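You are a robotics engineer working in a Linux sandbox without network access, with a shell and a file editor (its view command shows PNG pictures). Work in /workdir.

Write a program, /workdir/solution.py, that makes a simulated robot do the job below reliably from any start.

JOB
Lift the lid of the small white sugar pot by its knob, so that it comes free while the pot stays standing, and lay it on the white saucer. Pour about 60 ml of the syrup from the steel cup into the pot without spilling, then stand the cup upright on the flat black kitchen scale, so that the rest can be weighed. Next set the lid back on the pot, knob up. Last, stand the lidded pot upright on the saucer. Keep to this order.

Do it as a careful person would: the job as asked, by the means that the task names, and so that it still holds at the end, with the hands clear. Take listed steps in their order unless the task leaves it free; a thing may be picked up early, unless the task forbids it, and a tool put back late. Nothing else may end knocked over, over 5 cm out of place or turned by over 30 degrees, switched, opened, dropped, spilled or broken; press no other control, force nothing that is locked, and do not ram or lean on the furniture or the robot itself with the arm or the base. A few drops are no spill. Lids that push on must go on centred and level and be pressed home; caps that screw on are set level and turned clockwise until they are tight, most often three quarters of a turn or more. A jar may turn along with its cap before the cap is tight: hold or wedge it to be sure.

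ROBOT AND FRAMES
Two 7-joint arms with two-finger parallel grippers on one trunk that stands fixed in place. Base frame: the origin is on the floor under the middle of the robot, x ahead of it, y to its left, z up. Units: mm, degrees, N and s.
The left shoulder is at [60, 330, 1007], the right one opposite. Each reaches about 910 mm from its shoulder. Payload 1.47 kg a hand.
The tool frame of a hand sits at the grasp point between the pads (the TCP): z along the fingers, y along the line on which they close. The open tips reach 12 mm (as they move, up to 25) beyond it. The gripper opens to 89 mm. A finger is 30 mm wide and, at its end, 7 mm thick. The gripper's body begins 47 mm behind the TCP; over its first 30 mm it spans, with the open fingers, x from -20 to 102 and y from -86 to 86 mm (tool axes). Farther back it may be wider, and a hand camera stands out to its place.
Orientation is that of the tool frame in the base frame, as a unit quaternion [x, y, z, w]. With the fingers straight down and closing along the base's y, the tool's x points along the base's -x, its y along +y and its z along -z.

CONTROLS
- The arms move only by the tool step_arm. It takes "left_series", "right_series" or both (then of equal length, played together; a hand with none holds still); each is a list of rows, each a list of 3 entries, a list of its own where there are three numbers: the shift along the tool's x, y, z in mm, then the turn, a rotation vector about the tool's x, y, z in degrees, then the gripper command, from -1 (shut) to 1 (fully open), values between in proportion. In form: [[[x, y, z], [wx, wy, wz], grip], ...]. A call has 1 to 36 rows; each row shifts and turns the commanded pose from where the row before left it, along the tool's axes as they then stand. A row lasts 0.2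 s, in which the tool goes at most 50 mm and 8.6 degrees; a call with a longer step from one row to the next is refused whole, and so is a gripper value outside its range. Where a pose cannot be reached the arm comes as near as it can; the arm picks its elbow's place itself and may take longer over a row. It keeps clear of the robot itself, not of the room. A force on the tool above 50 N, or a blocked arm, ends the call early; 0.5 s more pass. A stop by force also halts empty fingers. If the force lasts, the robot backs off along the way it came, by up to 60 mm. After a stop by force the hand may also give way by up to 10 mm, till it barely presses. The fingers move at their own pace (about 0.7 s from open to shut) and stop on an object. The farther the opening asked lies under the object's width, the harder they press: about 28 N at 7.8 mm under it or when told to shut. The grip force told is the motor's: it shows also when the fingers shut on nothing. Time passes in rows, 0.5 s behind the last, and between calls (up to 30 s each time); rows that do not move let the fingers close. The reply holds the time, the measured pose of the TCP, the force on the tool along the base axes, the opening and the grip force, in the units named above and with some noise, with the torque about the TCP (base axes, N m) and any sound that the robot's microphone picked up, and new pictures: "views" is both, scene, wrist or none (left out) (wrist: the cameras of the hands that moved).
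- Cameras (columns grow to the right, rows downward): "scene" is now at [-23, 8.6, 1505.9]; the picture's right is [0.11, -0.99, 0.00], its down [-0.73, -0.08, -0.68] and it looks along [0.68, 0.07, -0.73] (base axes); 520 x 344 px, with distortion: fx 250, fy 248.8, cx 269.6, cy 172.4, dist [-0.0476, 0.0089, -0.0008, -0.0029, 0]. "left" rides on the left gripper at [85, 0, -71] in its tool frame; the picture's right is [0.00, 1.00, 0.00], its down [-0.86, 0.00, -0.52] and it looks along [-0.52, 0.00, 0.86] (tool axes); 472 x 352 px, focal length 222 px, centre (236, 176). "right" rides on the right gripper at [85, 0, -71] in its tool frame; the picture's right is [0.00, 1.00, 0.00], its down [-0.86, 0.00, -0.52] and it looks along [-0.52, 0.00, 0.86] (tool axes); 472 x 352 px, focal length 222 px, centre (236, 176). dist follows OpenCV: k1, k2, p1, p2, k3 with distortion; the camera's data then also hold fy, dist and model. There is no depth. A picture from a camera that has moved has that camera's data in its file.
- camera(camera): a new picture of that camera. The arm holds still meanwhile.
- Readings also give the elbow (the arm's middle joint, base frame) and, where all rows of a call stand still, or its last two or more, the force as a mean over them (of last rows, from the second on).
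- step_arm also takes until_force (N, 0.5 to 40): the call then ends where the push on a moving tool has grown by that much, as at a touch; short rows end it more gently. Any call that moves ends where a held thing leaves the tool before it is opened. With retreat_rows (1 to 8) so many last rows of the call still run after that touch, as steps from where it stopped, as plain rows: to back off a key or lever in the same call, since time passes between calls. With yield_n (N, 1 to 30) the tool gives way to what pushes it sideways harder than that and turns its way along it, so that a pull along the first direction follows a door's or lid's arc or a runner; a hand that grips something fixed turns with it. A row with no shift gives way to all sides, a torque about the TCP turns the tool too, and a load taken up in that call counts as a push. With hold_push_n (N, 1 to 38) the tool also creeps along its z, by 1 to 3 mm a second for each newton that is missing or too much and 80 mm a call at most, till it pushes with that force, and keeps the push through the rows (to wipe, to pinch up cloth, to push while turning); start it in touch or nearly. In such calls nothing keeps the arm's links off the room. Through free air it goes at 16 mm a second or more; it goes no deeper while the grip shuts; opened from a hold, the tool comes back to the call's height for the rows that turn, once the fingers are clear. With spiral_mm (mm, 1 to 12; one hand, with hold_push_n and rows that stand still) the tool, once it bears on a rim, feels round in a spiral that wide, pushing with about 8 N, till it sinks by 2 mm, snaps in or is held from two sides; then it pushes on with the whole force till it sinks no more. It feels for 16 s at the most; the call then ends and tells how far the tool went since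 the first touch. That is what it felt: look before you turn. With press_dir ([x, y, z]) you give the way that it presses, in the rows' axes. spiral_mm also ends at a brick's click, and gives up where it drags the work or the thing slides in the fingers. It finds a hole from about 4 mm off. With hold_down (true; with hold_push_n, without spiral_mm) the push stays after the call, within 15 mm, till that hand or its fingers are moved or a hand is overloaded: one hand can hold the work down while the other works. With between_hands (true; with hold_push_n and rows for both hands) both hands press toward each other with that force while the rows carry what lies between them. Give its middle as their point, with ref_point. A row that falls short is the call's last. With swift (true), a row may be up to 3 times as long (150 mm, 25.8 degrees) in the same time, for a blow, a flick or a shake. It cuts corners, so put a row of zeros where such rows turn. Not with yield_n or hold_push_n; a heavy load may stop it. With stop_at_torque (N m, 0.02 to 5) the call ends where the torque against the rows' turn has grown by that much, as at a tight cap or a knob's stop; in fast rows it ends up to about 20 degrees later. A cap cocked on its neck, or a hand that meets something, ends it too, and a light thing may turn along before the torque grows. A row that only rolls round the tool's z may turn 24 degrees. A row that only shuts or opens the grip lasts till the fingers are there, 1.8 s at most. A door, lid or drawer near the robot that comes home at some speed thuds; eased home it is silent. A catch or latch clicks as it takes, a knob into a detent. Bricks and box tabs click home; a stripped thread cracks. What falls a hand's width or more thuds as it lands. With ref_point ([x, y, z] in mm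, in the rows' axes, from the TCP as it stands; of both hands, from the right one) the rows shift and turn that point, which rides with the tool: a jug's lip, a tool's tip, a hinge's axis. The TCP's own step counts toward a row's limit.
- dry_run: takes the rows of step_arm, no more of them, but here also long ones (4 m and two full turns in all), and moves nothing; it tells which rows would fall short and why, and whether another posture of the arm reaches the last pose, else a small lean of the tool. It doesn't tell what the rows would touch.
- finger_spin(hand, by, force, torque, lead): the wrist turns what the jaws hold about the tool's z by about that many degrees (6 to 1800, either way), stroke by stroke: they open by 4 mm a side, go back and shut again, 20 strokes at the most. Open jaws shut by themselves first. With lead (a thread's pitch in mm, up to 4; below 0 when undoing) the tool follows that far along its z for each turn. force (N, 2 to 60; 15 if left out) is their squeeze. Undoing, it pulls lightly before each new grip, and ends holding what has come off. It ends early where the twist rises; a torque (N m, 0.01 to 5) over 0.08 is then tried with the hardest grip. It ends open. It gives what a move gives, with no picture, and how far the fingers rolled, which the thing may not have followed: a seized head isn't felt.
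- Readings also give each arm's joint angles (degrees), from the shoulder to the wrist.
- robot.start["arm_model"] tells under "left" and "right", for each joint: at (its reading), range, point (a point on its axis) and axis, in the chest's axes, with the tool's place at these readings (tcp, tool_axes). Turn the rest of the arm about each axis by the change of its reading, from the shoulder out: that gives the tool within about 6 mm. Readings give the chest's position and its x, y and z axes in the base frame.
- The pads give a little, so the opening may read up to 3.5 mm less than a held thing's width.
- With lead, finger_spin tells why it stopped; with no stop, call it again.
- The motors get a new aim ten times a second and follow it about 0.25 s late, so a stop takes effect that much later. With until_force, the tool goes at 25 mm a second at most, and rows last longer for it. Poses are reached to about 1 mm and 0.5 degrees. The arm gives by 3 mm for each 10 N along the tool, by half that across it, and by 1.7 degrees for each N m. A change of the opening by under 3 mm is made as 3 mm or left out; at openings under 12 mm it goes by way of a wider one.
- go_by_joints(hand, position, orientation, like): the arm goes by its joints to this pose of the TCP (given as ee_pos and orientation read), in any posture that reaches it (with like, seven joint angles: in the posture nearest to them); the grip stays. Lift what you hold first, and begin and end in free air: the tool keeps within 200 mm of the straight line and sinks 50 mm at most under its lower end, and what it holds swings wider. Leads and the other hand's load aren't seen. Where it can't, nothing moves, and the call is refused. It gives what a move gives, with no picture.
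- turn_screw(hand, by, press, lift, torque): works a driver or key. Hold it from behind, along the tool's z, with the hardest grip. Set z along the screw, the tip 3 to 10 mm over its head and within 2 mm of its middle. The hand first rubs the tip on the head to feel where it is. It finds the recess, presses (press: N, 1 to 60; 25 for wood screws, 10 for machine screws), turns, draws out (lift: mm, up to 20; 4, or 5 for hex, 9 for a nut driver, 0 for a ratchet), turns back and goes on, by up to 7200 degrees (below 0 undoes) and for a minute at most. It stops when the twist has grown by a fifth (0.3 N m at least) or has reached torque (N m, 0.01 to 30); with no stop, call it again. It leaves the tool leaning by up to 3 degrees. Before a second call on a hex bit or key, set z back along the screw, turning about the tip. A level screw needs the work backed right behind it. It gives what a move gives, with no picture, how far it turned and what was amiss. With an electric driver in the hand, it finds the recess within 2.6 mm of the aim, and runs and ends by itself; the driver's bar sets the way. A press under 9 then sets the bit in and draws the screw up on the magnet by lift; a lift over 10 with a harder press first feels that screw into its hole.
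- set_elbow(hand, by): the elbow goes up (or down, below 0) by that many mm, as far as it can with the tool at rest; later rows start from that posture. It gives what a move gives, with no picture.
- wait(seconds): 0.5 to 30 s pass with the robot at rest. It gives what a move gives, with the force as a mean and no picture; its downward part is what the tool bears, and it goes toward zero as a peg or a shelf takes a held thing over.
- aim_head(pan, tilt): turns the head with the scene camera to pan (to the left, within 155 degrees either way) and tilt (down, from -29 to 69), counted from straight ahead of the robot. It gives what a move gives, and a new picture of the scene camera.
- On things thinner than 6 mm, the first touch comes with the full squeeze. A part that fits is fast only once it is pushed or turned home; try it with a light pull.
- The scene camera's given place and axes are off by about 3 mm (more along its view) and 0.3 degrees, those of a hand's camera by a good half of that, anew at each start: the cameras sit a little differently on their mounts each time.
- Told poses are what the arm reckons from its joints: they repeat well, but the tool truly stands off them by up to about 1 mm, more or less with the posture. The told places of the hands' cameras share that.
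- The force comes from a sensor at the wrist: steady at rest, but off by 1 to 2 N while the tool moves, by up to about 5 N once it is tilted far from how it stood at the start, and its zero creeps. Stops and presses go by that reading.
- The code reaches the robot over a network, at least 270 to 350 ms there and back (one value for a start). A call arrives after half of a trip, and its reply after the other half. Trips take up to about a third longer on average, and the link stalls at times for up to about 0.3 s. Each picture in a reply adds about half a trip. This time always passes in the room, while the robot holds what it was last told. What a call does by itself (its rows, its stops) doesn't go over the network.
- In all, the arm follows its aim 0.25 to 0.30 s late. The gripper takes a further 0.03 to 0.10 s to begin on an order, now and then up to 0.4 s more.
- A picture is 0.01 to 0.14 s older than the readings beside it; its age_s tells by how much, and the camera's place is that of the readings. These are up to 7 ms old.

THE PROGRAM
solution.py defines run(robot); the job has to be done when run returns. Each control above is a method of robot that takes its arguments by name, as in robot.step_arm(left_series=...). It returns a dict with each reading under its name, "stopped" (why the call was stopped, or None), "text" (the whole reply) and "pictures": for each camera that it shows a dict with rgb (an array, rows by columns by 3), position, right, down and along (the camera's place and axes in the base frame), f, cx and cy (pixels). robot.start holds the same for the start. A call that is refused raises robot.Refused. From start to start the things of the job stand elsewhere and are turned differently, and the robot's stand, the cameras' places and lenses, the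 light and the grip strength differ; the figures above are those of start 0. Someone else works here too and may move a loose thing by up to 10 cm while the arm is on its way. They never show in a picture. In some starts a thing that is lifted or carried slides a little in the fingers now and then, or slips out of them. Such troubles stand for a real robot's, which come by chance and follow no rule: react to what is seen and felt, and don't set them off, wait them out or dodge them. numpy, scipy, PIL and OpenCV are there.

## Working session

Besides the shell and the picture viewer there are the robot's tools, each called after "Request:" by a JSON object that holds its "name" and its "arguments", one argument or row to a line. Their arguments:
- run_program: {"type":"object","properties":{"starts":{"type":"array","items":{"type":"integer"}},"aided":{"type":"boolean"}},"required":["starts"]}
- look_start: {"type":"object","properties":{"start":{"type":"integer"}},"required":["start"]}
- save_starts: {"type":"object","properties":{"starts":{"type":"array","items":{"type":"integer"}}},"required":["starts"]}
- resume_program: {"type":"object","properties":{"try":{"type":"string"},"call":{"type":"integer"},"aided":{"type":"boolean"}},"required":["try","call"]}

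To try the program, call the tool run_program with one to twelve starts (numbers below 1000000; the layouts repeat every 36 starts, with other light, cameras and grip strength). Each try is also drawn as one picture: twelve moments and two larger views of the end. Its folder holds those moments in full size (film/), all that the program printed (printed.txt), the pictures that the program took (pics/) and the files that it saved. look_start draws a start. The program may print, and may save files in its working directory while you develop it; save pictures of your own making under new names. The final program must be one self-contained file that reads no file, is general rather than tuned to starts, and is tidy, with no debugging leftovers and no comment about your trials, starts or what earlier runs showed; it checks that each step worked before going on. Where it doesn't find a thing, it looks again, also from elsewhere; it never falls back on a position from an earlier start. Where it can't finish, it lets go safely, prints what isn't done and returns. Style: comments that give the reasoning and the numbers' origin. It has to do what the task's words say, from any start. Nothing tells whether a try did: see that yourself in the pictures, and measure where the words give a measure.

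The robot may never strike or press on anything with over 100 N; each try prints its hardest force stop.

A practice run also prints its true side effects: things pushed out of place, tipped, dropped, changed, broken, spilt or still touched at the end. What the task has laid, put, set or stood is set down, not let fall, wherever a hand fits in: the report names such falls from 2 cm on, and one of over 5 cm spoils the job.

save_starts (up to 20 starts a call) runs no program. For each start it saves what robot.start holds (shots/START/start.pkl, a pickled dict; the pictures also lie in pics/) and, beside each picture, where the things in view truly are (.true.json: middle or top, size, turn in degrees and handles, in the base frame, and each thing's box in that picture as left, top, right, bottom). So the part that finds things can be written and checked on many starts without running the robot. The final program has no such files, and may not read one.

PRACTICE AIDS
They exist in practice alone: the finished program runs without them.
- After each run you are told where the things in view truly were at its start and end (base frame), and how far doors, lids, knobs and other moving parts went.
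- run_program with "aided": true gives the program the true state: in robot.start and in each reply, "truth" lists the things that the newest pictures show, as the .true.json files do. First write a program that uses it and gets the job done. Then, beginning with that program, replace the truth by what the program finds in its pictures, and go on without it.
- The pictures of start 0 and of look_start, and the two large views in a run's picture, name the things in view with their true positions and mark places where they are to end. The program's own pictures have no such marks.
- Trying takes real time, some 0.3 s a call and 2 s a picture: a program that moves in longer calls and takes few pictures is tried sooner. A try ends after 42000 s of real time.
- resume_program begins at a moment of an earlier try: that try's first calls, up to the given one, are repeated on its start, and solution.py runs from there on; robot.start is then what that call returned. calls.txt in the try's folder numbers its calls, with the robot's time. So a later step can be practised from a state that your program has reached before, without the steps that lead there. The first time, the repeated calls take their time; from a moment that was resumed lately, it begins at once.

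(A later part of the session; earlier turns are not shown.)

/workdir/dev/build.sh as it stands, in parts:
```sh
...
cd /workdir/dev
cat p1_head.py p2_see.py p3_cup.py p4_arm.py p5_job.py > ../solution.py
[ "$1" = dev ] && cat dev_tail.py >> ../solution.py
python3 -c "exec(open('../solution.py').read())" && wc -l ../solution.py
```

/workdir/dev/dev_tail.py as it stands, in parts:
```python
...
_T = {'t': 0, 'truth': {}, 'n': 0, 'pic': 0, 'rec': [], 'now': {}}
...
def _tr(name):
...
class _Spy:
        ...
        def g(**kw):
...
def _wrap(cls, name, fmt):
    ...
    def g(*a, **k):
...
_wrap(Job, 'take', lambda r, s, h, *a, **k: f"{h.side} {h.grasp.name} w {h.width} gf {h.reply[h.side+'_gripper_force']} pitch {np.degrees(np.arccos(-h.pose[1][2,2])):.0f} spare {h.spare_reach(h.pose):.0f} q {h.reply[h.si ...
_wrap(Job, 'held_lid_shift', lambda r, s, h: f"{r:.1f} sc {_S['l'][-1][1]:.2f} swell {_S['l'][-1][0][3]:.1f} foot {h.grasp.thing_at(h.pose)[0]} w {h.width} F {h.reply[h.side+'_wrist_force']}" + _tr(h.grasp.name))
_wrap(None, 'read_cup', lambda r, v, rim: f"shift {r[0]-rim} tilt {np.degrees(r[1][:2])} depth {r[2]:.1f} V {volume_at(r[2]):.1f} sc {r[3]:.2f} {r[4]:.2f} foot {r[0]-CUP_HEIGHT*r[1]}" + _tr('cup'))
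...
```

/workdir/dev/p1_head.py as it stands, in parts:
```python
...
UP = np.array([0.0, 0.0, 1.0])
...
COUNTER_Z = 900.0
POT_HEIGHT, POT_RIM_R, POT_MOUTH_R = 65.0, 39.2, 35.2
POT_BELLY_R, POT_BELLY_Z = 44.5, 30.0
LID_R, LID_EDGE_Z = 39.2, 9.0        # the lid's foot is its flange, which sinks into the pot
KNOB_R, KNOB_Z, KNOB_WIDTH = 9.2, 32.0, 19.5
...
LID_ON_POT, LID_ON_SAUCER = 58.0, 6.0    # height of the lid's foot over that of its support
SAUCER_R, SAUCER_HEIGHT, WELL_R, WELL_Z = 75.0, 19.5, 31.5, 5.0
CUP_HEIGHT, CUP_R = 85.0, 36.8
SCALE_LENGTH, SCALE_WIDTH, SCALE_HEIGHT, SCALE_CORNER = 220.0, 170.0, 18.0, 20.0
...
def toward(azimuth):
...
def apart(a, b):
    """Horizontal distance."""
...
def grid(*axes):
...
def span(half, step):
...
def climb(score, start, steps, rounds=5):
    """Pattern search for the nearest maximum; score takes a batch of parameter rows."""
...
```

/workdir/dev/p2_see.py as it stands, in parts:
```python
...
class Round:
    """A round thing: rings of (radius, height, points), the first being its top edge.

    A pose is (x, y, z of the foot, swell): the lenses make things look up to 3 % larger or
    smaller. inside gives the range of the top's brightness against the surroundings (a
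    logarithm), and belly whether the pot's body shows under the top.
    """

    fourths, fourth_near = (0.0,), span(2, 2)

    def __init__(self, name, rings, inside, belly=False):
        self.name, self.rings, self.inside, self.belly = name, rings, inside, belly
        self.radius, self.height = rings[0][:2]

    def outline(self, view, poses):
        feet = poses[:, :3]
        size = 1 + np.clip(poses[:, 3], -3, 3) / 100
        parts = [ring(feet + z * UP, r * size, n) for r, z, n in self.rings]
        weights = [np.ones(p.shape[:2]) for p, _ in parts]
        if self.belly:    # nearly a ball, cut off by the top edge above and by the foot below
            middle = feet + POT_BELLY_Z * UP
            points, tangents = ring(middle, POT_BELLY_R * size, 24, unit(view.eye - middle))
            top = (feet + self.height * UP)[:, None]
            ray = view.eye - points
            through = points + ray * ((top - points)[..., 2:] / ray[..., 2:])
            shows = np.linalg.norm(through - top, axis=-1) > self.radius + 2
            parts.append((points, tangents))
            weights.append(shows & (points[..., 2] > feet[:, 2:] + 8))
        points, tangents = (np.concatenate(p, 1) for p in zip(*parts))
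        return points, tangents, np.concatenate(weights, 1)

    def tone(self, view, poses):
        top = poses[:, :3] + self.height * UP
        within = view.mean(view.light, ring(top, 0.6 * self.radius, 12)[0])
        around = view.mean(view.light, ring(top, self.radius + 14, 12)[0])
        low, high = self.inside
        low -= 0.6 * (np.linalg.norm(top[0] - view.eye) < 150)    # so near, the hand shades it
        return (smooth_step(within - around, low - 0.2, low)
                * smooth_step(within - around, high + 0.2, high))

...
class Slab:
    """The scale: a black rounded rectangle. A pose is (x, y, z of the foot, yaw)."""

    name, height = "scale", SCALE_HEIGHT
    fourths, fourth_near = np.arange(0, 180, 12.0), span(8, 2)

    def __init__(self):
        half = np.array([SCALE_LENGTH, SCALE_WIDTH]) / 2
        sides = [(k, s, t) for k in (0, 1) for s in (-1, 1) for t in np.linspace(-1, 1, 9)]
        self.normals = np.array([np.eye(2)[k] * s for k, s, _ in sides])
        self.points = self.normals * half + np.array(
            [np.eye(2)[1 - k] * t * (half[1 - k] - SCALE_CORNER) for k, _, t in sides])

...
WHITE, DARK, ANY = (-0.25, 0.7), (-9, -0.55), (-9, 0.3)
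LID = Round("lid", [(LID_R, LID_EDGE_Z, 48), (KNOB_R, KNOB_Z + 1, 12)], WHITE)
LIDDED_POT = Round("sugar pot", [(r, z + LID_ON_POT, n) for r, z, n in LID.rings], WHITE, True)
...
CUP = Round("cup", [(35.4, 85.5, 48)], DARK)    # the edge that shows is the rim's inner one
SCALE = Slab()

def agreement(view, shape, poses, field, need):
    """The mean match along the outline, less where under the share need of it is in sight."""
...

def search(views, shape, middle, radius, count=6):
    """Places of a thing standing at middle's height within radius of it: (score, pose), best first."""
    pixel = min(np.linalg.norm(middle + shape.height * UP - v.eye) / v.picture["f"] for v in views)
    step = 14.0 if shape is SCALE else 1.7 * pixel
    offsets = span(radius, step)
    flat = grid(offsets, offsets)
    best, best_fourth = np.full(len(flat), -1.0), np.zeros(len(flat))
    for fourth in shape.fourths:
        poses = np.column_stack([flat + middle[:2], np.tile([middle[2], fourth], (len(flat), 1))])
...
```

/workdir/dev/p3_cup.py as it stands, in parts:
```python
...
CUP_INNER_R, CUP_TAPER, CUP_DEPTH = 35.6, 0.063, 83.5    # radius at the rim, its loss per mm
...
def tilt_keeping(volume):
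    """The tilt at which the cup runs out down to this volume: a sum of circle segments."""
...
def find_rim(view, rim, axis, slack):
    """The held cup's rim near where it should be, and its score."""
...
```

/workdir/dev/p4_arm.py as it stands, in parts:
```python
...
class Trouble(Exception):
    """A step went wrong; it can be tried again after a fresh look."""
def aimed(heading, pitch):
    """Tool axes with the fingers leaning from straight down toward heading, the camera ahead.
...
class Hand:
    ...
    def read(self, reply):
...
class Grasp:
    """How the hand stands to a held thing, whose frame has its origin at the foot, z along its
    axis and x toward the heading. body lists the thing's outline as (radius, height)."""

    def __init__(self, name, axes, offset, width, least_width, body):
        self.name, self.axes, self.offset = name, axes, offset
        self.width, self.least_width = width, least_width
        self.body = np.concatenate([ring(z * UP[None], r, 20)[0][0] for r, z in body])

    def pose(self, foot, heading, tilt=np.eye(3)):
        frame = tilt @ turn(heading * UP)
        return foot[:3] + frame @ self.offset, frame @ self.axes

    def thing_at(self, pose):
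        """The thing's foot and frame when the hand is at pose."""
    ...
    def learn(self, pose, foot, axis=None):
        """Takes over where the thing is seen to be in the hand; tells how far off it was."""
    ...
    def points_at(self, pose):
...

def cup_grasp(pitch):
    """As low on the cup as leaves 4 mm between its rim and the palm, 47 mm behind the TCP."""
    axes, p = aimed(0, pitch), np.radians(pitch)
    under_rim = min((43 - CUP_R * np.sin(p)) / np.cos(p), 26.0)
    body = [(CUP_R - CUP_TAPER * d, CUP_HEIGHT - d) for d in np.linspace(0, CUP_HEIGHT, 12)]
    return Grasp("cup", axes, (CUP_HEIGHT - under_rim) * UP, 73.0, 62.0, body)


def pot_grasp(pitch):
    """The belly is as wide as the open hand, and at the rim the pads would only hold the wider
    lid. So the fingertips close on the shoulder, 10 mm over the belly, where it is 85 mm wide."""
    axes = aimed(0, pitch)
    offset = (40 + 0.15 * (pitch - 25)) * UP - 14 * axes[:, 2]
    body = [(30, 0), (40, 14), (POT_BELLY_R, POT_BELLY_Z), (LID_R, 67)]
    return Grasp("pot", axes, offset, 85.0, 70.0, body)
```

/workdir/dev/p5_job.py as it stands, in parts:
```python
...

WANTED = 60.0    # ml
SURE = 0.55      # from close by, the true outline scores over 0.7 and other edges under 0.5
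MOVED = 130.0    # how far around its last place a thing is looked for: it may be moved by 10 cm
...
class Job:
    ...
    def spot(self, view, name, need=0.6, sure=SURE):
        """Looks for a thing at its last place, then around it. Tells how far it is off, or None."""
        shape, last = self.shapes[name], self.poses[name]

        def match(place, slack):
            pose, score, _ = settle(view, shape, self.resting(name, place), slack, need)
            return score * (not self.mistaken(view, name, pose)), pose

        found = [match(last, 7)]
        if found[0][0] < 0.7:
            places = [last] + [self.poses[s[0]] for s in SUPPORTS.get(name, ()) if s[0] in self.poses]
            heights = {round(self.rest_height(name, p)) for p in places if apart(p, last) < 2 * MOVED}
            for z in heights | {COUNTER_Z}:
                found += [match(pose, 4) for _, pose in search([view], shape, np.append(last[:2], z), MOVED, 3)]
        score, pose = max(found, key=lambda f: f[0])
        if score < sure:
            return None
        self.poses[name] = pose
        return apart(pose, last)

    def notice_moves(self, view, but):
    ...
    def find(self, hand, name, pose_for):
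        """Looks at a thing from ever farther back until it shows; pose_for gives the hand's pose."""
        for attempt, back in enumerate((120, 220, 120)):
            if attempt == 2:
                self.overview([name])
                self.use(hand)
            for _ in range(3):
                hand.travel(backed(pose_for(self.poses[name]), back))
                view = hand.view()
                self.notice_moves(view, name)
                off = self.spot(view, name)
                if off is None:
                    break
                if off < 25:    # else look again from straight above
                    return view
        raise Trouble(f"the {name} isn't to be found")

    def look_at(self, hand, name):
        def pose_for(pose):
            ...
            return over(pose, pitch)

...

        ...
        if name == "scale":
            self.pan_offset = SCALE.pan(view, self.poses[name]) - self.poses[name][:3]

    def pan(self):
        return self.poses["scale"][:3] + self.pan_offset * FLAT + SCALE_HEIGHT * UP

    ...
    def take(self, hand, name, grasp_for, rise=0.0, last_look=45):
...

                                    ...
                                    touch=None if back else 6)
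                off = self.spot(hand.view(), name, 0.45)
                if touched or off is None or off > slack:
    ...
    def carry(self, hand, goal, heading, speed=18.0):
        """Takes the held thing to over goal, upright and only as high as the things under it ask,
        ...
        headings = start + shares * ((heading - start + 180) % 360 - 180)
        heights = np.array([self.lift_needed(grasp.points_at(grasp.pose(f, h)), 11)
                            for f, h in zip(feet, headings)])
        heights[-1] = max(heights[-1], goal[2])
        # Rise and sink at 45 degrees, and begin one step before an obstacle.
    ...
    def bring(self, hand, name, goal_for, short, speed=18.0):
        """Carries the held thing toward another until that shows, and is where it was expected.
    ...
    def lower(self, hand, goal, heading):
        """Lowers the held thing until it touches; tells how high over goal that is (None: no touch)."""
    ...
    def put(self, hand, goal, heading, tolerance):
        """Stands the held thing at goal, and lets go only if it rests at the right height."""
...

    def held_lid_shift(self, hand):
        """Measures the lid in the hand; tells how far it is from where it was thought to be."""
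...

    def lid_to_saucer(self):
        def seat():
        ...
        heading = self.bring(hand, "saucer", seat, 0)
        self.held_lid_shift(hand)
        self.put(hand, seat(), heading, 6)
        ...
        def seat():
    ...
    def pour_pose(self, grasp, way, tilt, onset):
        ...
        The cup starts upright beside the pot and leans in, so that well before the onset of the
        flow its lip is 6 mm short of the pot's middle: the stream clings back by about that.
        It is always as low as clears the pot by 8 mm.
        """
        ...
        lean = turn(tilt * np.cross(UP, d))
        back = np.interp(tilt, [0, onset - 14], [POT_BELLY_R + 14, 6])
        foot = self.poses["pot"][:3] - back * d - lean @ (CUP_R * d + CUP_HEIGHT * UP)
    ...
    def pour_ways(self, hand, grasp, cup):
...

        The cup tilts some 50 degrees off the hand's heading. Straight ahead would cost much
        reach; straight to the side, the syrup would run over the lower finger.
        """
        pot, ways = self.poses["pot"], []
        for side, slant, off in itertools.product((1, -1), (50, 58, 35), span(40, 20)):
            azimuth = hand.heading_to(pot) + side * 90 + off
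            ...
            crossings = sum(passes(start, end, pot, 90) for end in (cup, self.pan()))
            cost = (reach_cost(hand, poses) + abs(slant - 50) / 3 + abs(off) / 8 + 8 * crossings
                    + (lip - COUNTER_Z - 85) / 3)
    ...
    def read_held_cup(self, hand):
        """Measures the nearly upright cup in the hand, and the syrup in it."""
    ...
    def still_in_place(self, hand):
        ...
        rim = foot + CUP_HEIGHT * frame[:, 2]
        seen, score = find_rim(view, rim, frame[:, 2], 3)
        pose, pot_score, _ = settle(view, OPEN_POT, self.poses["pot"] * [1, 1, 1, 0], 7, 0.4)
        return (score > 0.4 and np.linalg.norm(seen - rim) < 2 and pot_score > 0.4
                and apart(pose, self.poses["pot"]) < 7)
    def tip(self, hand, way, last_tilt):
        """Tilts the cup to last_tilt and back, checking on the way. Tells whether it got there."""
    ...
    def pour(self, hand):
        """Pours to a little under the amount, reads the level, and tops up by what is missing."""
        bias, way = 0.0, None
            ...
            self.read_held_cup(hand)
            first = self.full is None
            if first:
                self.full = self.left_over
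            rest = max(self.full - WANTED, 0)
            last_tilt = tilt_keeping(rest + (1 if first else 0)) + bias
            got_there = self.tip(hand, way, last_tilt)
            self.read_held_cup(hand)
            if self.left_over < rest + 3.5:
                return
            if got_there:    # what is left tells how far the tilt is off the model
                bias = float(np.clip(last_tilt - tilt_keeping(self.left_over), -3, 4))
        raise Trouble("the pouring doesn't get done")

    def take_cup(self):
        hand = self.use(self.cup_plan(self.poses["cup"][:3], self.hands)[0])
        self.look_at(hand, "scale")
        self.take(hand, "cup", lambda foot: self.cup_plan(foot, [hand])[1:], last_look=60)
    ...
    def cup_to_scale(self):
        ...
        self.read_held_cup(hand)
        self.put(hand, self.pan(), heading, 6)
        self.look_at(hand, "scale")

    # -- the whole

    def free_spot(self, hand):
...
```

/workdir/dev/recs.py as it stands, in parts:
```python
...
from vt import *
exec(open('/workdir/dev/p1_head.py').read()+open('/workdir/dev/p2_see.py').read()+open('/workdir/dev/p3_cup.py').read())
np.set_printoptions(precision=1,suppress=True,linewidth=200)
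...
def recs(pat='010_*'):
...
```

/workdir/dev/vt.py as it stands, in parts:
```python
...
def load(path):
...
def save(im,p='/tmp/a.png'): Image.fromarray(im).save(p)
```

View /tmp/a.png

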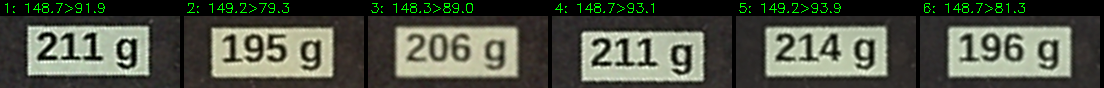

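```bash
cd /workdir/dev
python3 - <<'E'
def rep(a,b):
    global s
    assert s.count(a)==1,(s.count(a),a)
    s=s.replace(a,b)
s=open('p2_see.py').read()
rep('''    A pose is (x, y, z of the foot, swell): the lenses make things look up to 3 % larger or
    smaller. inside''','''    A pose is (x, y, z of the foot, swell): blur makes things look larger or smaller, by up to
    swell per cent. inside''')
rep('''inside, belly=False):
        self.name, self.rings, self.inside, self.belly = name, rings, inside, belly
''','''inside, belly=False, swell=3):
        self.rings, self.inside, self.belly, self.swell = rings, inside, belly, swell
''')
rep('def __init__(self, name, rings','def __init__(self, rings')
rep('np.clip(poses[:, 3], -3, 3)','np.clip(poses[:, 3], -self.swell, self.swell)')
rep('''        top = poses[:, :3] + self.height * UP
        within =''','''        if abs(poses[0, 2] - COUNTER_Z - SCALE_HEIGHT) < 1:    # no counter around it to compare
            return np.ones(len(poses))
        top = poses[:, :3] + self.height * UP
        within =''')
i=s.index('LID = Round('); j=s.index('SCALE = Slab()')
s=s[:i]+'''LID = Round([(LID_R, LID_EDGE_Z, 48), (KNOB_R, KNOB_Z + 1, 12)], WHITE)
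LID_EDGE = Round(LID.rings[:1], ANY)    # in the hand, which hides the knob
LIDDED_POT = Round([(r, z + LID_ON_POT, n) for r, z, n in LID.rings], WHITE, belly=True)
# With swell, the mouth's ring would be drawn toward the strong edge of the syrup inside.
OPEN_POT = Round([(POT_MOUTH_R, POT_HEIGHT, 24), (POT_RIM_R, 64.5, 48)], ANY, belly=True, swell=0)
SAUCER = Round([(SAUCER_R, SAUCER_HEIGHT, 64)], WHITE)
CUP = Round([(35.4, 85.5, 48)], DARK)    # the edge that shows is the rim's inner one
'''+s[j:]
rep('''    name, height = "scale", SCALE_HEIGHT
''','''    height = SCALE_HEIGHT
''')
rep('''def search(views''','''def find_held_lid(view, foot, sunk):
    """The foot of a lid in the hand, which may have slid down by sunk mm, and its score."""
    poses = np.append(foot, 0) + grid(span(10, 1), span(10, 1), np.arange(1.5, -sunk, -1.5), [0])
    pose = poses[agreement(view, LID_EDGE, poses, view.broad, 0.3)[0].argmax()]
    pose, _ = climb(lambda p: agreement(view, LID_EDGE, p, view.sharp, 0.3)[0], pose,
                    [0.3, 0.3, 0.5, 0], 3)
    return pose[:3], float(agreement(view, LID_EDGE, pose[None], view.plain, 0.3)[0][0])


def search(views''')
open('p2_see.py','w').write(s)

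s=open('p4_arm.py').read()
rep('''    axis and x toward the heading. body lists the thing's outline as (radius, height)."""

    def __init__(self, name, axes, offset, width, least_width, body):
        self.name, self.axes, self.offset = name, axes, offset
''','''    axis and x toward the heading. body lists the thing's outline as (radius, height), and
    clearance is how high over everything it is carried."""

    def __init__(self, name, axes, offset, width, least_width, body, clearance=11):
        self.name, self.axes, self.offset, self.clearance = name, axes, offset, clearance
''')
i=s.index('def cup_grasp(')
s=s[:i]+'''def cup_grasp(pitch):
    """The tapered cup touches the pads only at their upper edges, and when tilted it swings about
    these points if they lie far over its weight. So it is held near the fingertips, 12 mm ahead
    of the TCP, and as low as leaves 4 mm between its rim and the palm, 47 mm behind the TCP."""
    axes, p = aimed(0, pitch), np.radians(pitch)
    under_rim = min((43 - (CUP_R - 12) * np.sin(p)) / np.cos(p), 42.0)
    body = [(CUP_R - CUP_TAPER * d, CUP_HEIGHT - d) for d in np.linspace(0, CUP_HEIGHT, 12)]
    return Grasp("cup", axes, np.array([-12, 0, CUP_HEIGHT - under_rim]), 70.0, 58.0, body)


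def pot_grasp(pitch):
    """The belly is as wide as the open hand, so the fingertips' lower corners close on the shoulder
    over it, where the pot is 85 mm wide. On that slope it may slide down by 13 mm, until the pads
    lie on the rim; the clearance allows for that."""
    axes = aimed(0, pitch)
    offset = np.array([-1, 0, 37.5]) - axes @ [-12, 0, 14]
    body = [(30, 0), (40, 14), (POT_BELLY_R, POT_BELLY_Z), (LID_R, 67)]
    return Grasp("pot", axes, offset, 84.0, 70.0, body, 20)
'''
open('p4_arm.py','w').write(s)

s=open('p5_job.py').read()
rep('''        score, pose = max(found, key=lambda f: f[0])
        if score < sure:
            return None
''','''        score, pose = max(found, key=lambda f: f[0])
        if score < sure:    # at its last place, a weaker match will do
            score, pose = found[0]
            if score < 0.42:
                return None
''')
rep('self.spot(hand.view(), name, 0.45)','self.spot(hand.view(), name, 0.35)')
rep('''grasp.points_at(grasp.pose(f, h)), 11)
''','''grasp.points_at(grasp.pose(f, h)), 11)
''')
rep('''        heights[-1] = max(''','''        heights += grasp.clearance - 11
        heights[-1] = max(''')
i=s.index('    def held_lid_shift('); j=s.index('    def lid_to_saucer(')
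s=s[:i]+'''    def measure_held_lid(self, hand):
        """Takes over where the lid, or the pot under it, now sits in the fingers."""
        rise, sunk = (LID_ON_POT * UP, 22) if hand.grasp.name == "pot" else (0 * UP, 8)
        foot, score = find_held_lid(hand.view(), hand.grasp.thing_at(hand.pose)[0] + rise, sunk)
        if score > 0.45:
            hand.grasp.learn(hand.pose, foot - rise)

'''+s[j:]
s=s.replace('self.held_lid_shift(hand)','self.measure_held_lid(hand)')
rep('''        for _ in range(3):
            heading = self.bring(hand, "pot", lambda: seat() + 18 * UP, 75)
            self.measure_held_lid(hand)
            self.carry(hand, seat(), heading, 10)
            over = self.lower(hand, seat(), heading)
''','''        # The flange has under 2 mm of play, so later tries aim a little to each side.
        for aside, azimuth in ((0, 0), (1.3, 180), (1.3, 0), (1.3, 90), (1.3, -90)):
            heading = self.bring(hand, "pot", lambda: seat() + 18 * UP, 75)
            self.measure_held_lid(hand)
            goal = seat() + aside * toward(heading + azimuth)
            self.carry(hand, goal, heading, 10)
            over = self.lower(hand, goal, heading)
''')
rep('''        flow its lip is 6 mm short of the pot's middle: the stream clings back by about that.
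''','''        flow its lip is 2 mm past the pot's middle: stream and drips cling back along the wall.
''')
rep('[POT_BELLY_R + 14, 6]','[POT_BELLY_R + 14, -2]')
rep('''        The cup tilts some 50 degrees off the hand's heading. Straight ahead would cost much
        reach; straight to the side, the syrup would run over the lower finger.''','''        The cup tilts some 65 degrees off the hand's heading. Tilted ahead, it would swing back
        between the pads; straight to the side, drips would run over the lower finger.''')
rep('(50, 58, 35), span(40, 20)','(65, 72, 50), span(40, 20)')
rep('abs(slant - 50) / 3','abs(slant - 66) / 2')
rep('''        seen, score = find_rim(view, rim, frame[:, 2], 3)''','''        seen, score = find_rim(view, rim, frame[:, 2], 5)''')
rep('''(score > 0.4 and np.linalg.norm(seen - rim) < 2 and pot_score > 0.4''','''(score > 0.4 and np.linalg.norm(seen - rim) < 4 and pot_score > 0.28''')
i=s.index('            rest = max(self.full - WANTED, 0)'); j=s.index('        raise Trouble("the pouring')
s=s[:i]+'''            rest = max(self.full - WANTED, 0)
            if self.left_over < rest + CLOSE_ENOUGH:
                return
            last_tilt, held = tilt_keeping(rest) + bias, hand.grasp.axes
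            got_there = self.tip(hand, way, last_tilt)
            self.read_held_cup(hand)
            if self.left_over < rest + CLOSE_ENOUGH:
                return
            # What is left tells how far the tilt is off the model, unless the cup has swung.
            swung = Rotation.from_matrix(held.T @ hand.grasp.axes).magnitude() > np.radians(2.5)
            if got_there and not swung:
                bias += min(tilt_keeping(rest) - tilt_keeping(self.left_over), 1.5)
'''+s[j:]
rep('''            first = self.full is None
            if first:
''','''            if self.full is None:
''')
rep('''WANTED = 60.0    # ml
''','''WANTED, CLOSE_ENOUGH = 60.0, 3.5    # ml
''')
rep('''Pours to a little under the amount, reads''','''Pours by the model, reads''')
rep('''        self.put(hand, self.pan(), heading, 6)
        self.look_at(hand, "scale")
''','''        self.put(hand, self.pan(), heading, 6)
        view = self.look_at(hand, "scale")
        if self.spot(view, "cup") is None or apart(self.poses["cup"], self.pan()) > 35:
            raise Trouble("the cup isn't to be seen on the scale's pan")
''')
rep('''- self.poses[name][:3]

    def pan(''','''- self.poses[name][:3]
        return view

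    def pan(''')
open('p5_job.py','w').write(s)

s=open('dev_tail.py').read()
i=s.index("_wrap(Job, 'held_lid_shift'"); j=s.index('\n',i)
s=s[:i]+'''_wrap(None, 'find_held_lid', lambda r, v, foot, sunk: f"shift {r[0]-foot} sc {r[1]:.2f} foot {r[0]} w {[h.width for h in _T['job'].hands if h.grasp]}" + _tr('lid'))'''+s[j:]
open('dev_tail.py','w').write(s)
E
./build.sh dev; cat > t12.py <<'E'
from recs import *
R=list(recs(__import__('sys').argv[1]))
for a,b in zip(R,R[1:]):
    if b['held'] in('lid','pot') and a['held']==b['held'] and np.allclose(a['pose'][0],b['pose'][0]):
        _,axes,off,_=b['grasp']; frame=b['pose'][1]@axes.T; foot=b['pose'][0]-frame@off+(58*UP if b['held']=='pot' else 0)
        p,s=find_held_lid(view(b,False),foot,22 if b['held']=='pot' else 8)
        print(b['run'][4:],b['pic'],b['held'],'true shift',b['T']['lid']-foot,'est',p-foot,f'{s:.2f}',b['width'])
E
python3 t12.py '010_*'
```

```text
1339 ../solution.py
start1 9 lid true shift [2.6 1.1 0.6] est [ 0.1 -0.8  1.5] 0.90 19.2
start1 35 lid true shift [ 3.1 -0.  -0.7] est [ 0.4 -0.7  1.2] 0.75 19.5
start1 42 pot true shift [ 2.3  0.6 -0.6] est [-0.6 -1.4  0.5] 0.71 84.0
start2 9 lid true shift [ 0.2 -0.5 -1. ] est [0.  0.2 0. ] 0.91 19.6
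start2 50 lid true shift [-0.2  0.7  0.4] est [-0.1  0.9 -0.2] 0.81 19.6
start2 57 pot true shift [  3.5  -0.3 -10.3] est [  3.4   0.4 -11.1] 0.91 79.1
start2 64 pot true shift [-0.6 -0.6 -1.7] est [-0.9  0.1 -1.5] 0.89 84.0
start3 35 lid true shift [ 1.4 -0.4 -0.8] est [-0.3 -1.4 -0.5] 0.85 19.6
start3 164 lid true shift [ 0.8 -1.3 -0.9] est [-0.3 -1.4 -0.5] 0.60 19.6
start3 171 pot true shift [ 2.2 -0.5 -0.4] est [-0.2 -0.9 -0.9] 0.86 84.0
start4 9 lid true shift [1.4 1.3 0. ] est [ 0.2 -0.4 -0.5] 0.89 20.0
start4 35 lid true shift [ 1.4  1.3 -0.1] est [-0.4 -0.1 -0.8] 0.76 20.0
start4 42 pot true shift [ 3.  -0.1 -0.1] est [ 0.9 -0.7 -0.1] 0.82 83.2
start5 9 lid true shift [0.8 0.  0.4] est [ 0.  -1.5 -0.5] 0.93 20.0
start5 31 lid true shift [-0.5  1.1 -0.6] est [-1.6  0.1 -1.1] 0.86 20.0
start5 38 pot true shift [ 10.    0.4 -11.8] est [  9.3  -1.1 -12. ] 0.91 77.7
start5 45 pot true shift [-0.1 -0.1 -0.1] est [-1.2 -1.2  0. ] 0.93 84.0
start6 9 lid true shift [-0.8 -0.7  0. ] est [-0.1 -0.5  0.6] 0.88 19.6
start6 43 lid true shift [-0.7  0.6  0.6] est [0.1 0.4 1.4] 0.74 19.6
start6 45 lid true shift [ 0.8 -0.3  0.4] est [ 0.9 -0.1  1.9] 0.70 19.6
start6 47 lid true shift [ 0.5 -0.9 -1.2] est [ 1.8 -1.2  1.1] 0.75 19.6
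start6 57 pot true shift [  7.6  -0.3 -22.1] est [ 4.9  0.  -8.2] 0.76 77.9
```

Request:
{"name": "run_program", "arguments": {
  "starts": [2,3,6,9,19,21,29,34],
  "aided": true
}}

```text
start 2: the program ran to its end; ended at 324 s after 181 calls; force stops 0; side effects: none; picture: runs/011_start2/film.png
truly, at the start (base frame, mm): sugar bowl lid middle [680.0, 250.0, 976.0], turned 0.0 degrees; saucer middle [628.0, 417.0, 910.0], turned 43.0 degrees; steel grounds cup middle [476.0, 187.0, 943.0], turned 145.0 degrees; sugar bowl middle [680.0, 250.0, 932.0], turned 0.0 degrees; kitchen scale pan top [612.0, -120.0, 918.0], turned 90.0 degrees; kitchen scale middle [630.0, -120.0, 909.0], turned 90.0 degrees
truly, at the end (base frame, mm): sugar bowl lid middle [614.0, 326.0, 931.0], turned 12.0 degrees; saucer middle [628.0, 417.0, 910.0], turned 43.0 degrees; steel grounds cup middle [610.0, -119.0, 961.0], turned 125.0 degrees; sugar bowl middle [680.0, 250.0, 932.0], turned 0.0 degrees; kitchen scale pan top [612.0, -120.0, 918.0], turned 90.0 degrees
truly, parts that move: kitchen scale tare button slides from 0 (shut) to 2 (open) mm: -0 at the start, -0 to -0 on the way, -0 at the end; top near back drawers near drawer slides from 0 (shut) to 475 (open) mm: 0 at the start, 0 to 0 on the way, 0 at the end; second near back drawers near drawer slides from 0 (shut) to 475 (open) mm: 0 at the start, 0 to 0 on the way, 0 at the end
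164s c84 p30 TROUBLE the lid slipped out of the fingers
175s c90 p31 MOVED lid [629.0, 417.0, 924.0] [614.0, 326.0, 931.0] tilt 28
216s c114 p41 TROUBLE couldn't take the lid
251s c136 p50 TROUBLE couldn't take the lid
286s c158 p59 TROUBLE couldn't take the lid
321s c180 p68 TROUBLE couldn't take the lid
Not done: setting the lid on the pot, standing the pot on the saucer

start 3: the program ran to its end; ended at 256 s after 126 calls; force stops 0; side effects: none; picture: runs/011_start3/film.png
truly, at the start (base frame, mm): sugar bowl lid middle [581.0, 100.0, 976.0], turned 0.0 degrees; saucer middle [565.0, 386.0, 910.0], turned 4.0 degrees; steel grounds cup middle [481.0, -86.0, 943.0], turned -27.0 degrees; sugar bowl middle [581.0, 100.0, 932.0], turned 0.0 degrees; kitchen scale pan top [513.0, -270.0, 918.0], turned 90.0 degrees
truly, at the end (base frame, mm): sugar bowl lid middle [566.0, 385.0, 982.0], turned 29.0 degrees; saucer middle [565.0, 386.0, 910.0], turned 4.0 degrees; steel grounds cup middle [511.0, -269.0, 961.0], turned -35.0 degrees; sugar bowl middle [567.0, 385.0, 939.0], turned 30.0 degrees; kitchen scale pan top [513.0, -270.0, 918.0], turned 90.0 degrees; kitchen scale middle [531.0, -270.0, 909.0], turned 90.0 degrees
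truly, parts that move: kitchen scale tare button slides from 0 (shut) to 2 (open) mm: -0 at the start, -0 to -0 on the way, -0 at the end; top near back drawers near drawer slides from 0 (shut) to 475 (open) mm: 0 at the start, 0 to 0 on the way, 0 at the end; second near back drawers near drawer slides from 0 (shut) to 475 (open) mm: 0 at the start, 0 to 0 on the way, 0 at the end
Done, with about 58 ml poured.

start 6: the program ran to its end; ended at 260 s after 138 calls; force stops 0; side effects: none; picture: runs/011_start6/film.png
truly, at the start (base frame, mm): sugar bowl lid middle [581.0, 100.0, 976.0], turned 0.0 degrees; saucer middle [680.0, 280.0, 910.0], turned -33.0 degrees; steel grounds cup middle [752.0, -100.0, 943.0], turned 115.0 degrees; sugar bowl middle [581.0, 100.0, 932.0], turned 0.0 degrees; kitchen scale pan top [513.0, -270.0, 918.0], turned 90.0 degrees; kitchen scale middle [531.0, -270.0, 909.0], turned 90.0 degrees
truly, at the end (base frame, mm): sugar bowl lid middle [680.0, 280.0, 982.0], turned 19.0 degrees; saucer middle [680.0, 280.0, 910.0], turned -33.0 degrees; steel grounds cup middle [513.0, -270.0, 961.0], turned 95.0 degrees; sugar bowl middle [680.0, 280.0, 939.0], turned 19.0 degrees; kitchen scale pan top [513.0, -270.0, 918.0], turned 90.0 degrees; kitchen scale middle [531.0, -270.0, 909.0], turned 90.0 degrees
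truly, parts that move: kitchen scale tare button slides from 0 (shut) to 2 (open) mm: -0 at the start, -0 to -0 on the way, -0 at the end; top near back drawers near drawer slides from 0 (shut) to 475 (open) mm: 0 at the start, 0 to 0 on the way, 0 at the end; second near back drawers near drawer slides from 0 (shut) to 475 (open) mm: 0 at the start, 0 to 0 on the way, 0 at the end
221s c117 p44 TROUBLE couldn't take the pot
Done, with about 57 ml poured.

start 9: the program ran to its end; ended at 260 s after 132 calls; force stops 0; side effects: none; picture: runs/011_start9/film.png
truly, at the start (base frame, mm): sugar bowl lid middle [777.0, 50.0, 976.0], turned 0.0 degrees; saucer middle [839.0, 217.0, 910.0], turned -89.0 degrees; steel grounds cup middle [843.0, -49.0, 943.0], turned -9.0 degrees; sugar bowl middle [777.0, 50.0, 932.0], turned 0.0 degrees; kitchen scale pan top [709.0, -320.0, 918.0], turned 90.0 degrees
truly, at the end (base frame, mm): sugar bowl lid middle [839.0, 217.0, 982.0], turned 12.0 degrees; saucer middle [839.0, 217.0, 910.0], turned -89.0 degrees; steel grounds cup middle [705.0, -321.0, 961.0], turned -43.0 degrees; sugar bowl middle [840.0, 218.0, 939.0], turned 13.0 degrees; kitchen scale pan top [709.0, -320.0, 918.0], turned 90.0 degrees
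truly, parts that move: kitchen scale tare button slides from 0 (shut) to 2 (open) mm: -0 at the start, -0 to -0 on the way, -0 at the end; top near back drawers near drawer slides from 0 (shut) to 475 (open) mm: 0 at the start, 0 to 0 on the way, 0 at the end; second near back drawers near drawer slides from 0 (shut) to 475 (open) mm: 0 at the start, 0 to 0 on the way, 0 at the end
Done, with about 60 ml poured.

start 19: the program ran to its end; ended at 232 s after 116 calls; force stops 0; side effects: none; picture: runs/011_start19/film.png
truly, at the start (base frame, mm): sugar bowl lid middle [730.0, 165.0, 976.0], turned 0.0 degrees; saucer middle [521.0, 343.0, 910.0], turned -99.0 degrees; steel grounds cup middle [908.0, -128.0, 943.0], turned -48.0 degrees; sugar bowl middle [730.0, 165.0, 932.0], turned 0.0 degrees; kitchen scale pan top [662.0, -205.0, 918.0], turned 90.0 degrees
truly, at the end (base frame, mm): sugar bowl lid middle [521.0, 343.0, 982.0], turned 15.0 degrees; saucer middle [521.0, 343.0, 910.0], turned -99.0 degrees; steel grounds cup middle [660.0, -207.0, 961.0], turned -50.0 degrees; sugar bowl middle [522.0, 343.0, 939.0], turned 16.0 degrees; kitchen scale pan top [662.0, -205.0, 918.0], turned 90.0 degrees
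truly, parts that move: kitchen scale tare button slides from 0 (shut) to 2 (open) mm: -0 at the start, -0 to -0 on the way, -0 at the end; top near back drawers near drawer slides from 0 (shut) to 475 (open) mm: 0 at the start, 0 to 0 on the way, 0 at the end; second near back drawers near drawer slides from 0 (shut) to 475 (open) mm: 0 at the start, 0 to 0 on the way, 0 at the end
Done, with about 60 ml poured.

start 21: the program ran to its end; ended at 224 s after 111 calls; force stops 0; side effects: none; picture: runs/011_start21/film.png
truly, at the start (base frame, mm): sugar bowl lid middle [680.0, 230.0, 976.0], turned 0.0 degrees; saucer middle [541.0, 470.0, 910.0], turned 144.0 degrees; steel grounds cup middle [804.0, 169.0, 943.0], turned -130.0 degrees; sugar bowl middle [680.0, 230.0, 932.0], turned 0.0 degrees; kitchen scale pan top [612.0, -140.0, 918.0], turned 90.0 degrees; kitchen scale middle [630.0, -140.0, 909.0], turned 90.0 degrees
truly, at the end (base frame, mm): sugar bowl lid middle [541.0, 471.0, 982.0], turned 26.0 degrees; saucer middle [541.0, 470.0, 910.0], turned 144.0 degrees; steel grounds cup middle [609.0, -139.0, 961.0], turned -158.0 degrees; sugar bowl middle [542.0, 471.0, 939.0], turned 26.0 degrees; kitchen scale pan top [612.0, -140.0, 918.0], turned 90.0 degrees
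truly, parts that move: kitchen scale tare button slides from 0 (shut) to 2 (open) mm: -0 at the start, -0 to -0 on the way, -0 at the end; top near back drawers near drawer slides from 0 (shut) to 475 (open) mm: 0 at the start, 0 to 0 on the way, 0 at the end; back cupboard door turns from 0 (shut) to 108 (open) degrees: 0 at the start, 0 to 0 on the way, 0 at the end; second near back drawers near drawer slides from 0 (shut) to 475 (open) mm: 0 at the start, 0 to 0 on the way, 0 at the end
Done, with about 58 ml poured.

start 29: the program ran to its end; ended at 224 s after 114 calls; force stops 0; side effects: none; picture: runs/011_start29/film.png
truly, at the start (base frame, mm): sugar bowl lid middle [680.0, 321.0, 976.0], turned 0.0 degrees; saucer middle [524.0, 562.0, 910.0], turned -7.0 degrees; steel grounds cup middle [472.0, 114.0, 943.0], turned 12.0 degrees; sugar bowl middle [680.0, 321.0, 932.0], turned 0.0 degrees; kitchen scale pan top [612.0, -49.0, 918.0], turned 90.0 degrees; kitchen scale middle [630.0, -49.0, 909.0], turned 90.0 degrees; kitchen scale tare button middle [716.0, 6.0, 919.0], slid to -0.0 (shut 0.0, open 2.0)
truly, at the end (base frame, mm): sugar bowl lid middle [523.0, 562.0, 982.0], turned 27.0 degrees; saucer middle [524.0, 562.0, 910.0], turned -7.0 degrees; steel grounds cup middle [612.0, -48.0, 961.0], turned 4.0 degrees; sugar bowl middle [524.0, 562.0, 939.0], turned 27.0 degrees; kitchen scale pan top [612.0, -49.0, 918.0], turned 90.0 degrees
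truly, parts that move: kitchen scale tare button slides from 0 (shut) to 2 (open) mm: -0 at the start, -0 to -0 on the way, -0 at the end; top near back drawers near drawer slides from 0 (shut) to 475 (open) mm: 0 at the start, 0 to 0 on the way, 0 at the end; back cupboard door turns from 0 (shut) to 108 (open) degrees: 0 at the start, 0 to 0 on the way, 0 at the end; second near back drawers near drawer slides from 0 (shut) to 475 (open) mm: 0 at the start, 0 to 0 on the way, 0 at the end
Done, with about 59 ml poured.

start 34: the program ran to its end; ended at 251 s after 140 calls; force stops 0; side effects: none; picture: runs/011_start34/film.png
truly, at the start (base frame, mm): sugar bowl lid middle [320.0, 461.0, 976.0], turned 45.0 degrees; saucer middle [137.0, 595.0, 910.0], turned 140.0 degrees; steel grounds cup middle [632.0, 465.0, 943.0], turned 128.0 degrees; sugar bowl middle [320.0, 461.0, 932.0], turned 45.0 degrees; kitchen scale pan top [533.0, 151.0, 918.0], turned 135.0 degrees; kitchen scale middle [546.0, 164.0, 909.0], turned 135.0 degrees; kitchen scale tare button middle [568.0, 264.0, 919.0], slid to -0.0 (shut 0.0, open 2.0)
truly, at the end (base frame, mm): sugar bowl lid middle [138.0, 597.0, 982.0], turned 89.0 degrees; saucer middle [137.0, 595.0, 910.0], turned 140.0 degrees; steel grounds cup middle [534.0, 151.0, 961.0], turned 94.0 degrees; sugar bowl middle [139.0, 596.0, 939.0], turned 91.0 degrees; kitchen scale pan top [533.0, 151.0, 918.0], turned 135.0 degrees; paper cup middle [369.0, 793.0, 956.0], turned 45.0 degrees
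truly, parts that move: kitchen scale tare button slides from 0 (shut) to 2 (open) mm: -0 at the start, -0 to -0 on the way, -0 at the end; top near back drawers near drawer slides from 0 (shut) to 475 (open) mm: 0 at the start, 0 to 0 on the way, 0 at the end; second near back drawers near drawer slides from 0 (shut) to 475 (open) mm: 0 at the start, 0 to 0 on the way, 0 at the end
148s c78 p28 TROUBLE the cup isn't to be seen on the scale's pan
Done, with about 57 ml poured.
```

```bash
cd /workdir; grep -A14 "p30 take" runs/011_start2/dev.log | cut -c1-150; echo; grep -B10 "TROUBLE" runs/011_start6/dev.log | cut -c1-130; echo; grep -B3 -A3 "TROUBLE" runs/011_start34/dev.log | cut -c1-150; cd dev; cat > pics.py <<'E'
from recs import *
import sys
ims=[]
for a in sys.argv[2:]:
    run,ns=a.split(':')
    files=[f for f in sorted(glob.glob(f'/workdir/runs/{run}/pics/*.png'),key=lambda f:int(f.split('/')[-1].split('_')[0])) if '/000_' not in f]
    for n in ns.split(','):
        im=cv2.resize(load(files[int(n)-1])['rgb'],(566,422),interpolation=cv2.INTER_CUBIC); cv2.putText(im,run[4:]+' p'+n,(5,20),0,.6,(0,255,0),2); ims.append(im)
c=int(sys.argv[1])
while len(ims)%c: ims.append(0*ims[0])
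save(np.vstack([np.hstack(ims[i:i+c]) for i in range(0,len(ims),c)]))
E
python3 pics.py 3 011_start2:30,31,34,35 011_start6:44 011_start34:28
```

```text
161s c83 p30 take left lid w 19.6 gf 22.5 pitch 25 spare 225 q [-129.3, -11.6, 119.3, 121.3, 19.4, 28.8, -13.9] mount [0.2 0.7 0.4]
164s c84 p30 STOP stopped in row 11 (left hand): the held thing left the tool; the commanded pose is now the measured one
164s c84 p30 TROUBLE the lid slipped out of the fingers
Trouble: the lid slipped out of the fingers
175s c90 p31 MOVED lid [629.0, 417.0, 924.0] [614.0, 326.0, 931.0] tilt 28
175s c90 p31 looks_open True 0.82
175s c90 p31 looks_open True 0.82
175s c90 p31 looks_open True 0.82
175s c90 p31 looks_open True 0.82
175s c90 p31 looks_open True 0.82
175s c90 p31 looks_open True 0.82
175s c90 p31 looks_open True 0.82
175s c90 p31 looks_open True 0.82
175s c90 p31 spot lid off 32.0 [617.1 335.8 900.    3. ] sc 0.58 seen 1.00 T[614, 326, 890]t28 err 10.3
177s c92 p32 looks_open True 0.84

187s c97 p35 spot pot off 0.8 [581.7  99.6 900.    0.5] sc 0.89 seen 1.00 T[581, 100, 900]t0 err 0.8
190s c99 p36 spot pot off 0.9 [580.9  99.1 900.    0.6] sc 0.61 seen 1.00 T[581, 100, 900]t0 err 0.9
194s c101 p37 spot pot off 117.6 [661.4 184.8 900.    1.6] sc 0.58 seen 0.36 T[581, 100, 900]t0 err 116.9
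200s c104 p38 spot pot off 117.9 [580.6  99.  900.    1.6] sc 0.67 seen 0.81 T[581, 100, 900]t0 err 1.1
203s c106 p39 spot pot off 1.1 [581.6  99.4 900.    0.4] sc 0.90 seen 1.00 T[581, 100, 900]t0 err 0.9
204s c108 p40 spot pot off 0.4 [581.5  99.  900.    0.6] sc 0.88 seen 1.00 T[581, 100, 900]t0 err 1.1
207s c110 p41 spot pot off 0.4 [581.2  99.3 900.    0.8] sc 0.64 seen 1.00 T[581, 100, 900]t0 err 0.8
211s c112 p42 spot pot off 118.8 [661.8 186.5 900.    3. ] sc 0.58 seen 0.37 T[581, 100, 900]t0 err 118.4
218s c115 p43 spot pot off 119.8 [580.3  98.7 900.    1.6] sc 0.69 seen 0.81 T[581, 100, 900]t0 err 1.5
221s c117 p44 spot pot off 1.4 [581.5  99.2 900.    0.5] sc 0.90 seen 1.00 T[581, 100, 900]t0 err 0.9
221s c117 p44 TROUBLE couldn't take the pot

146s c76 p27 spot scale off 35.4 [548.7 161.4 900.   45. ] sc 0.86 seen 1.00 T[546, 164, 900]t0 err 3.8
148s c78 p28 spot scale off 0.5 [548.4 161.  900.   45. ] sc 0.60 seen 1.00 T[546, 164, 900]t0 err 3.8
148s c78 p28 spot cup off 1.2 [537.7 184.3 918.    2.8] sc 0.91 seen 1.00 T[534, 186, 918]t0 err 4.1
148s c78 p28 TROUBLE the cup isn't to be seen on the scale's pan
Trouble: the cup isn't to be seen on the scale's pan
150s c81 p29 spot scale off 0.6 [547.8 161.1 900.   45.2] sc 0.78 seen 1.00 T[546, 164, 900]t0 err 3.4
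153s c84 p30 spot cup off 1.2 [536.6 183.7 918.    1.1] sc 0.97 seen 1.00 T[534, 186, 918]t0 err 3.5
```

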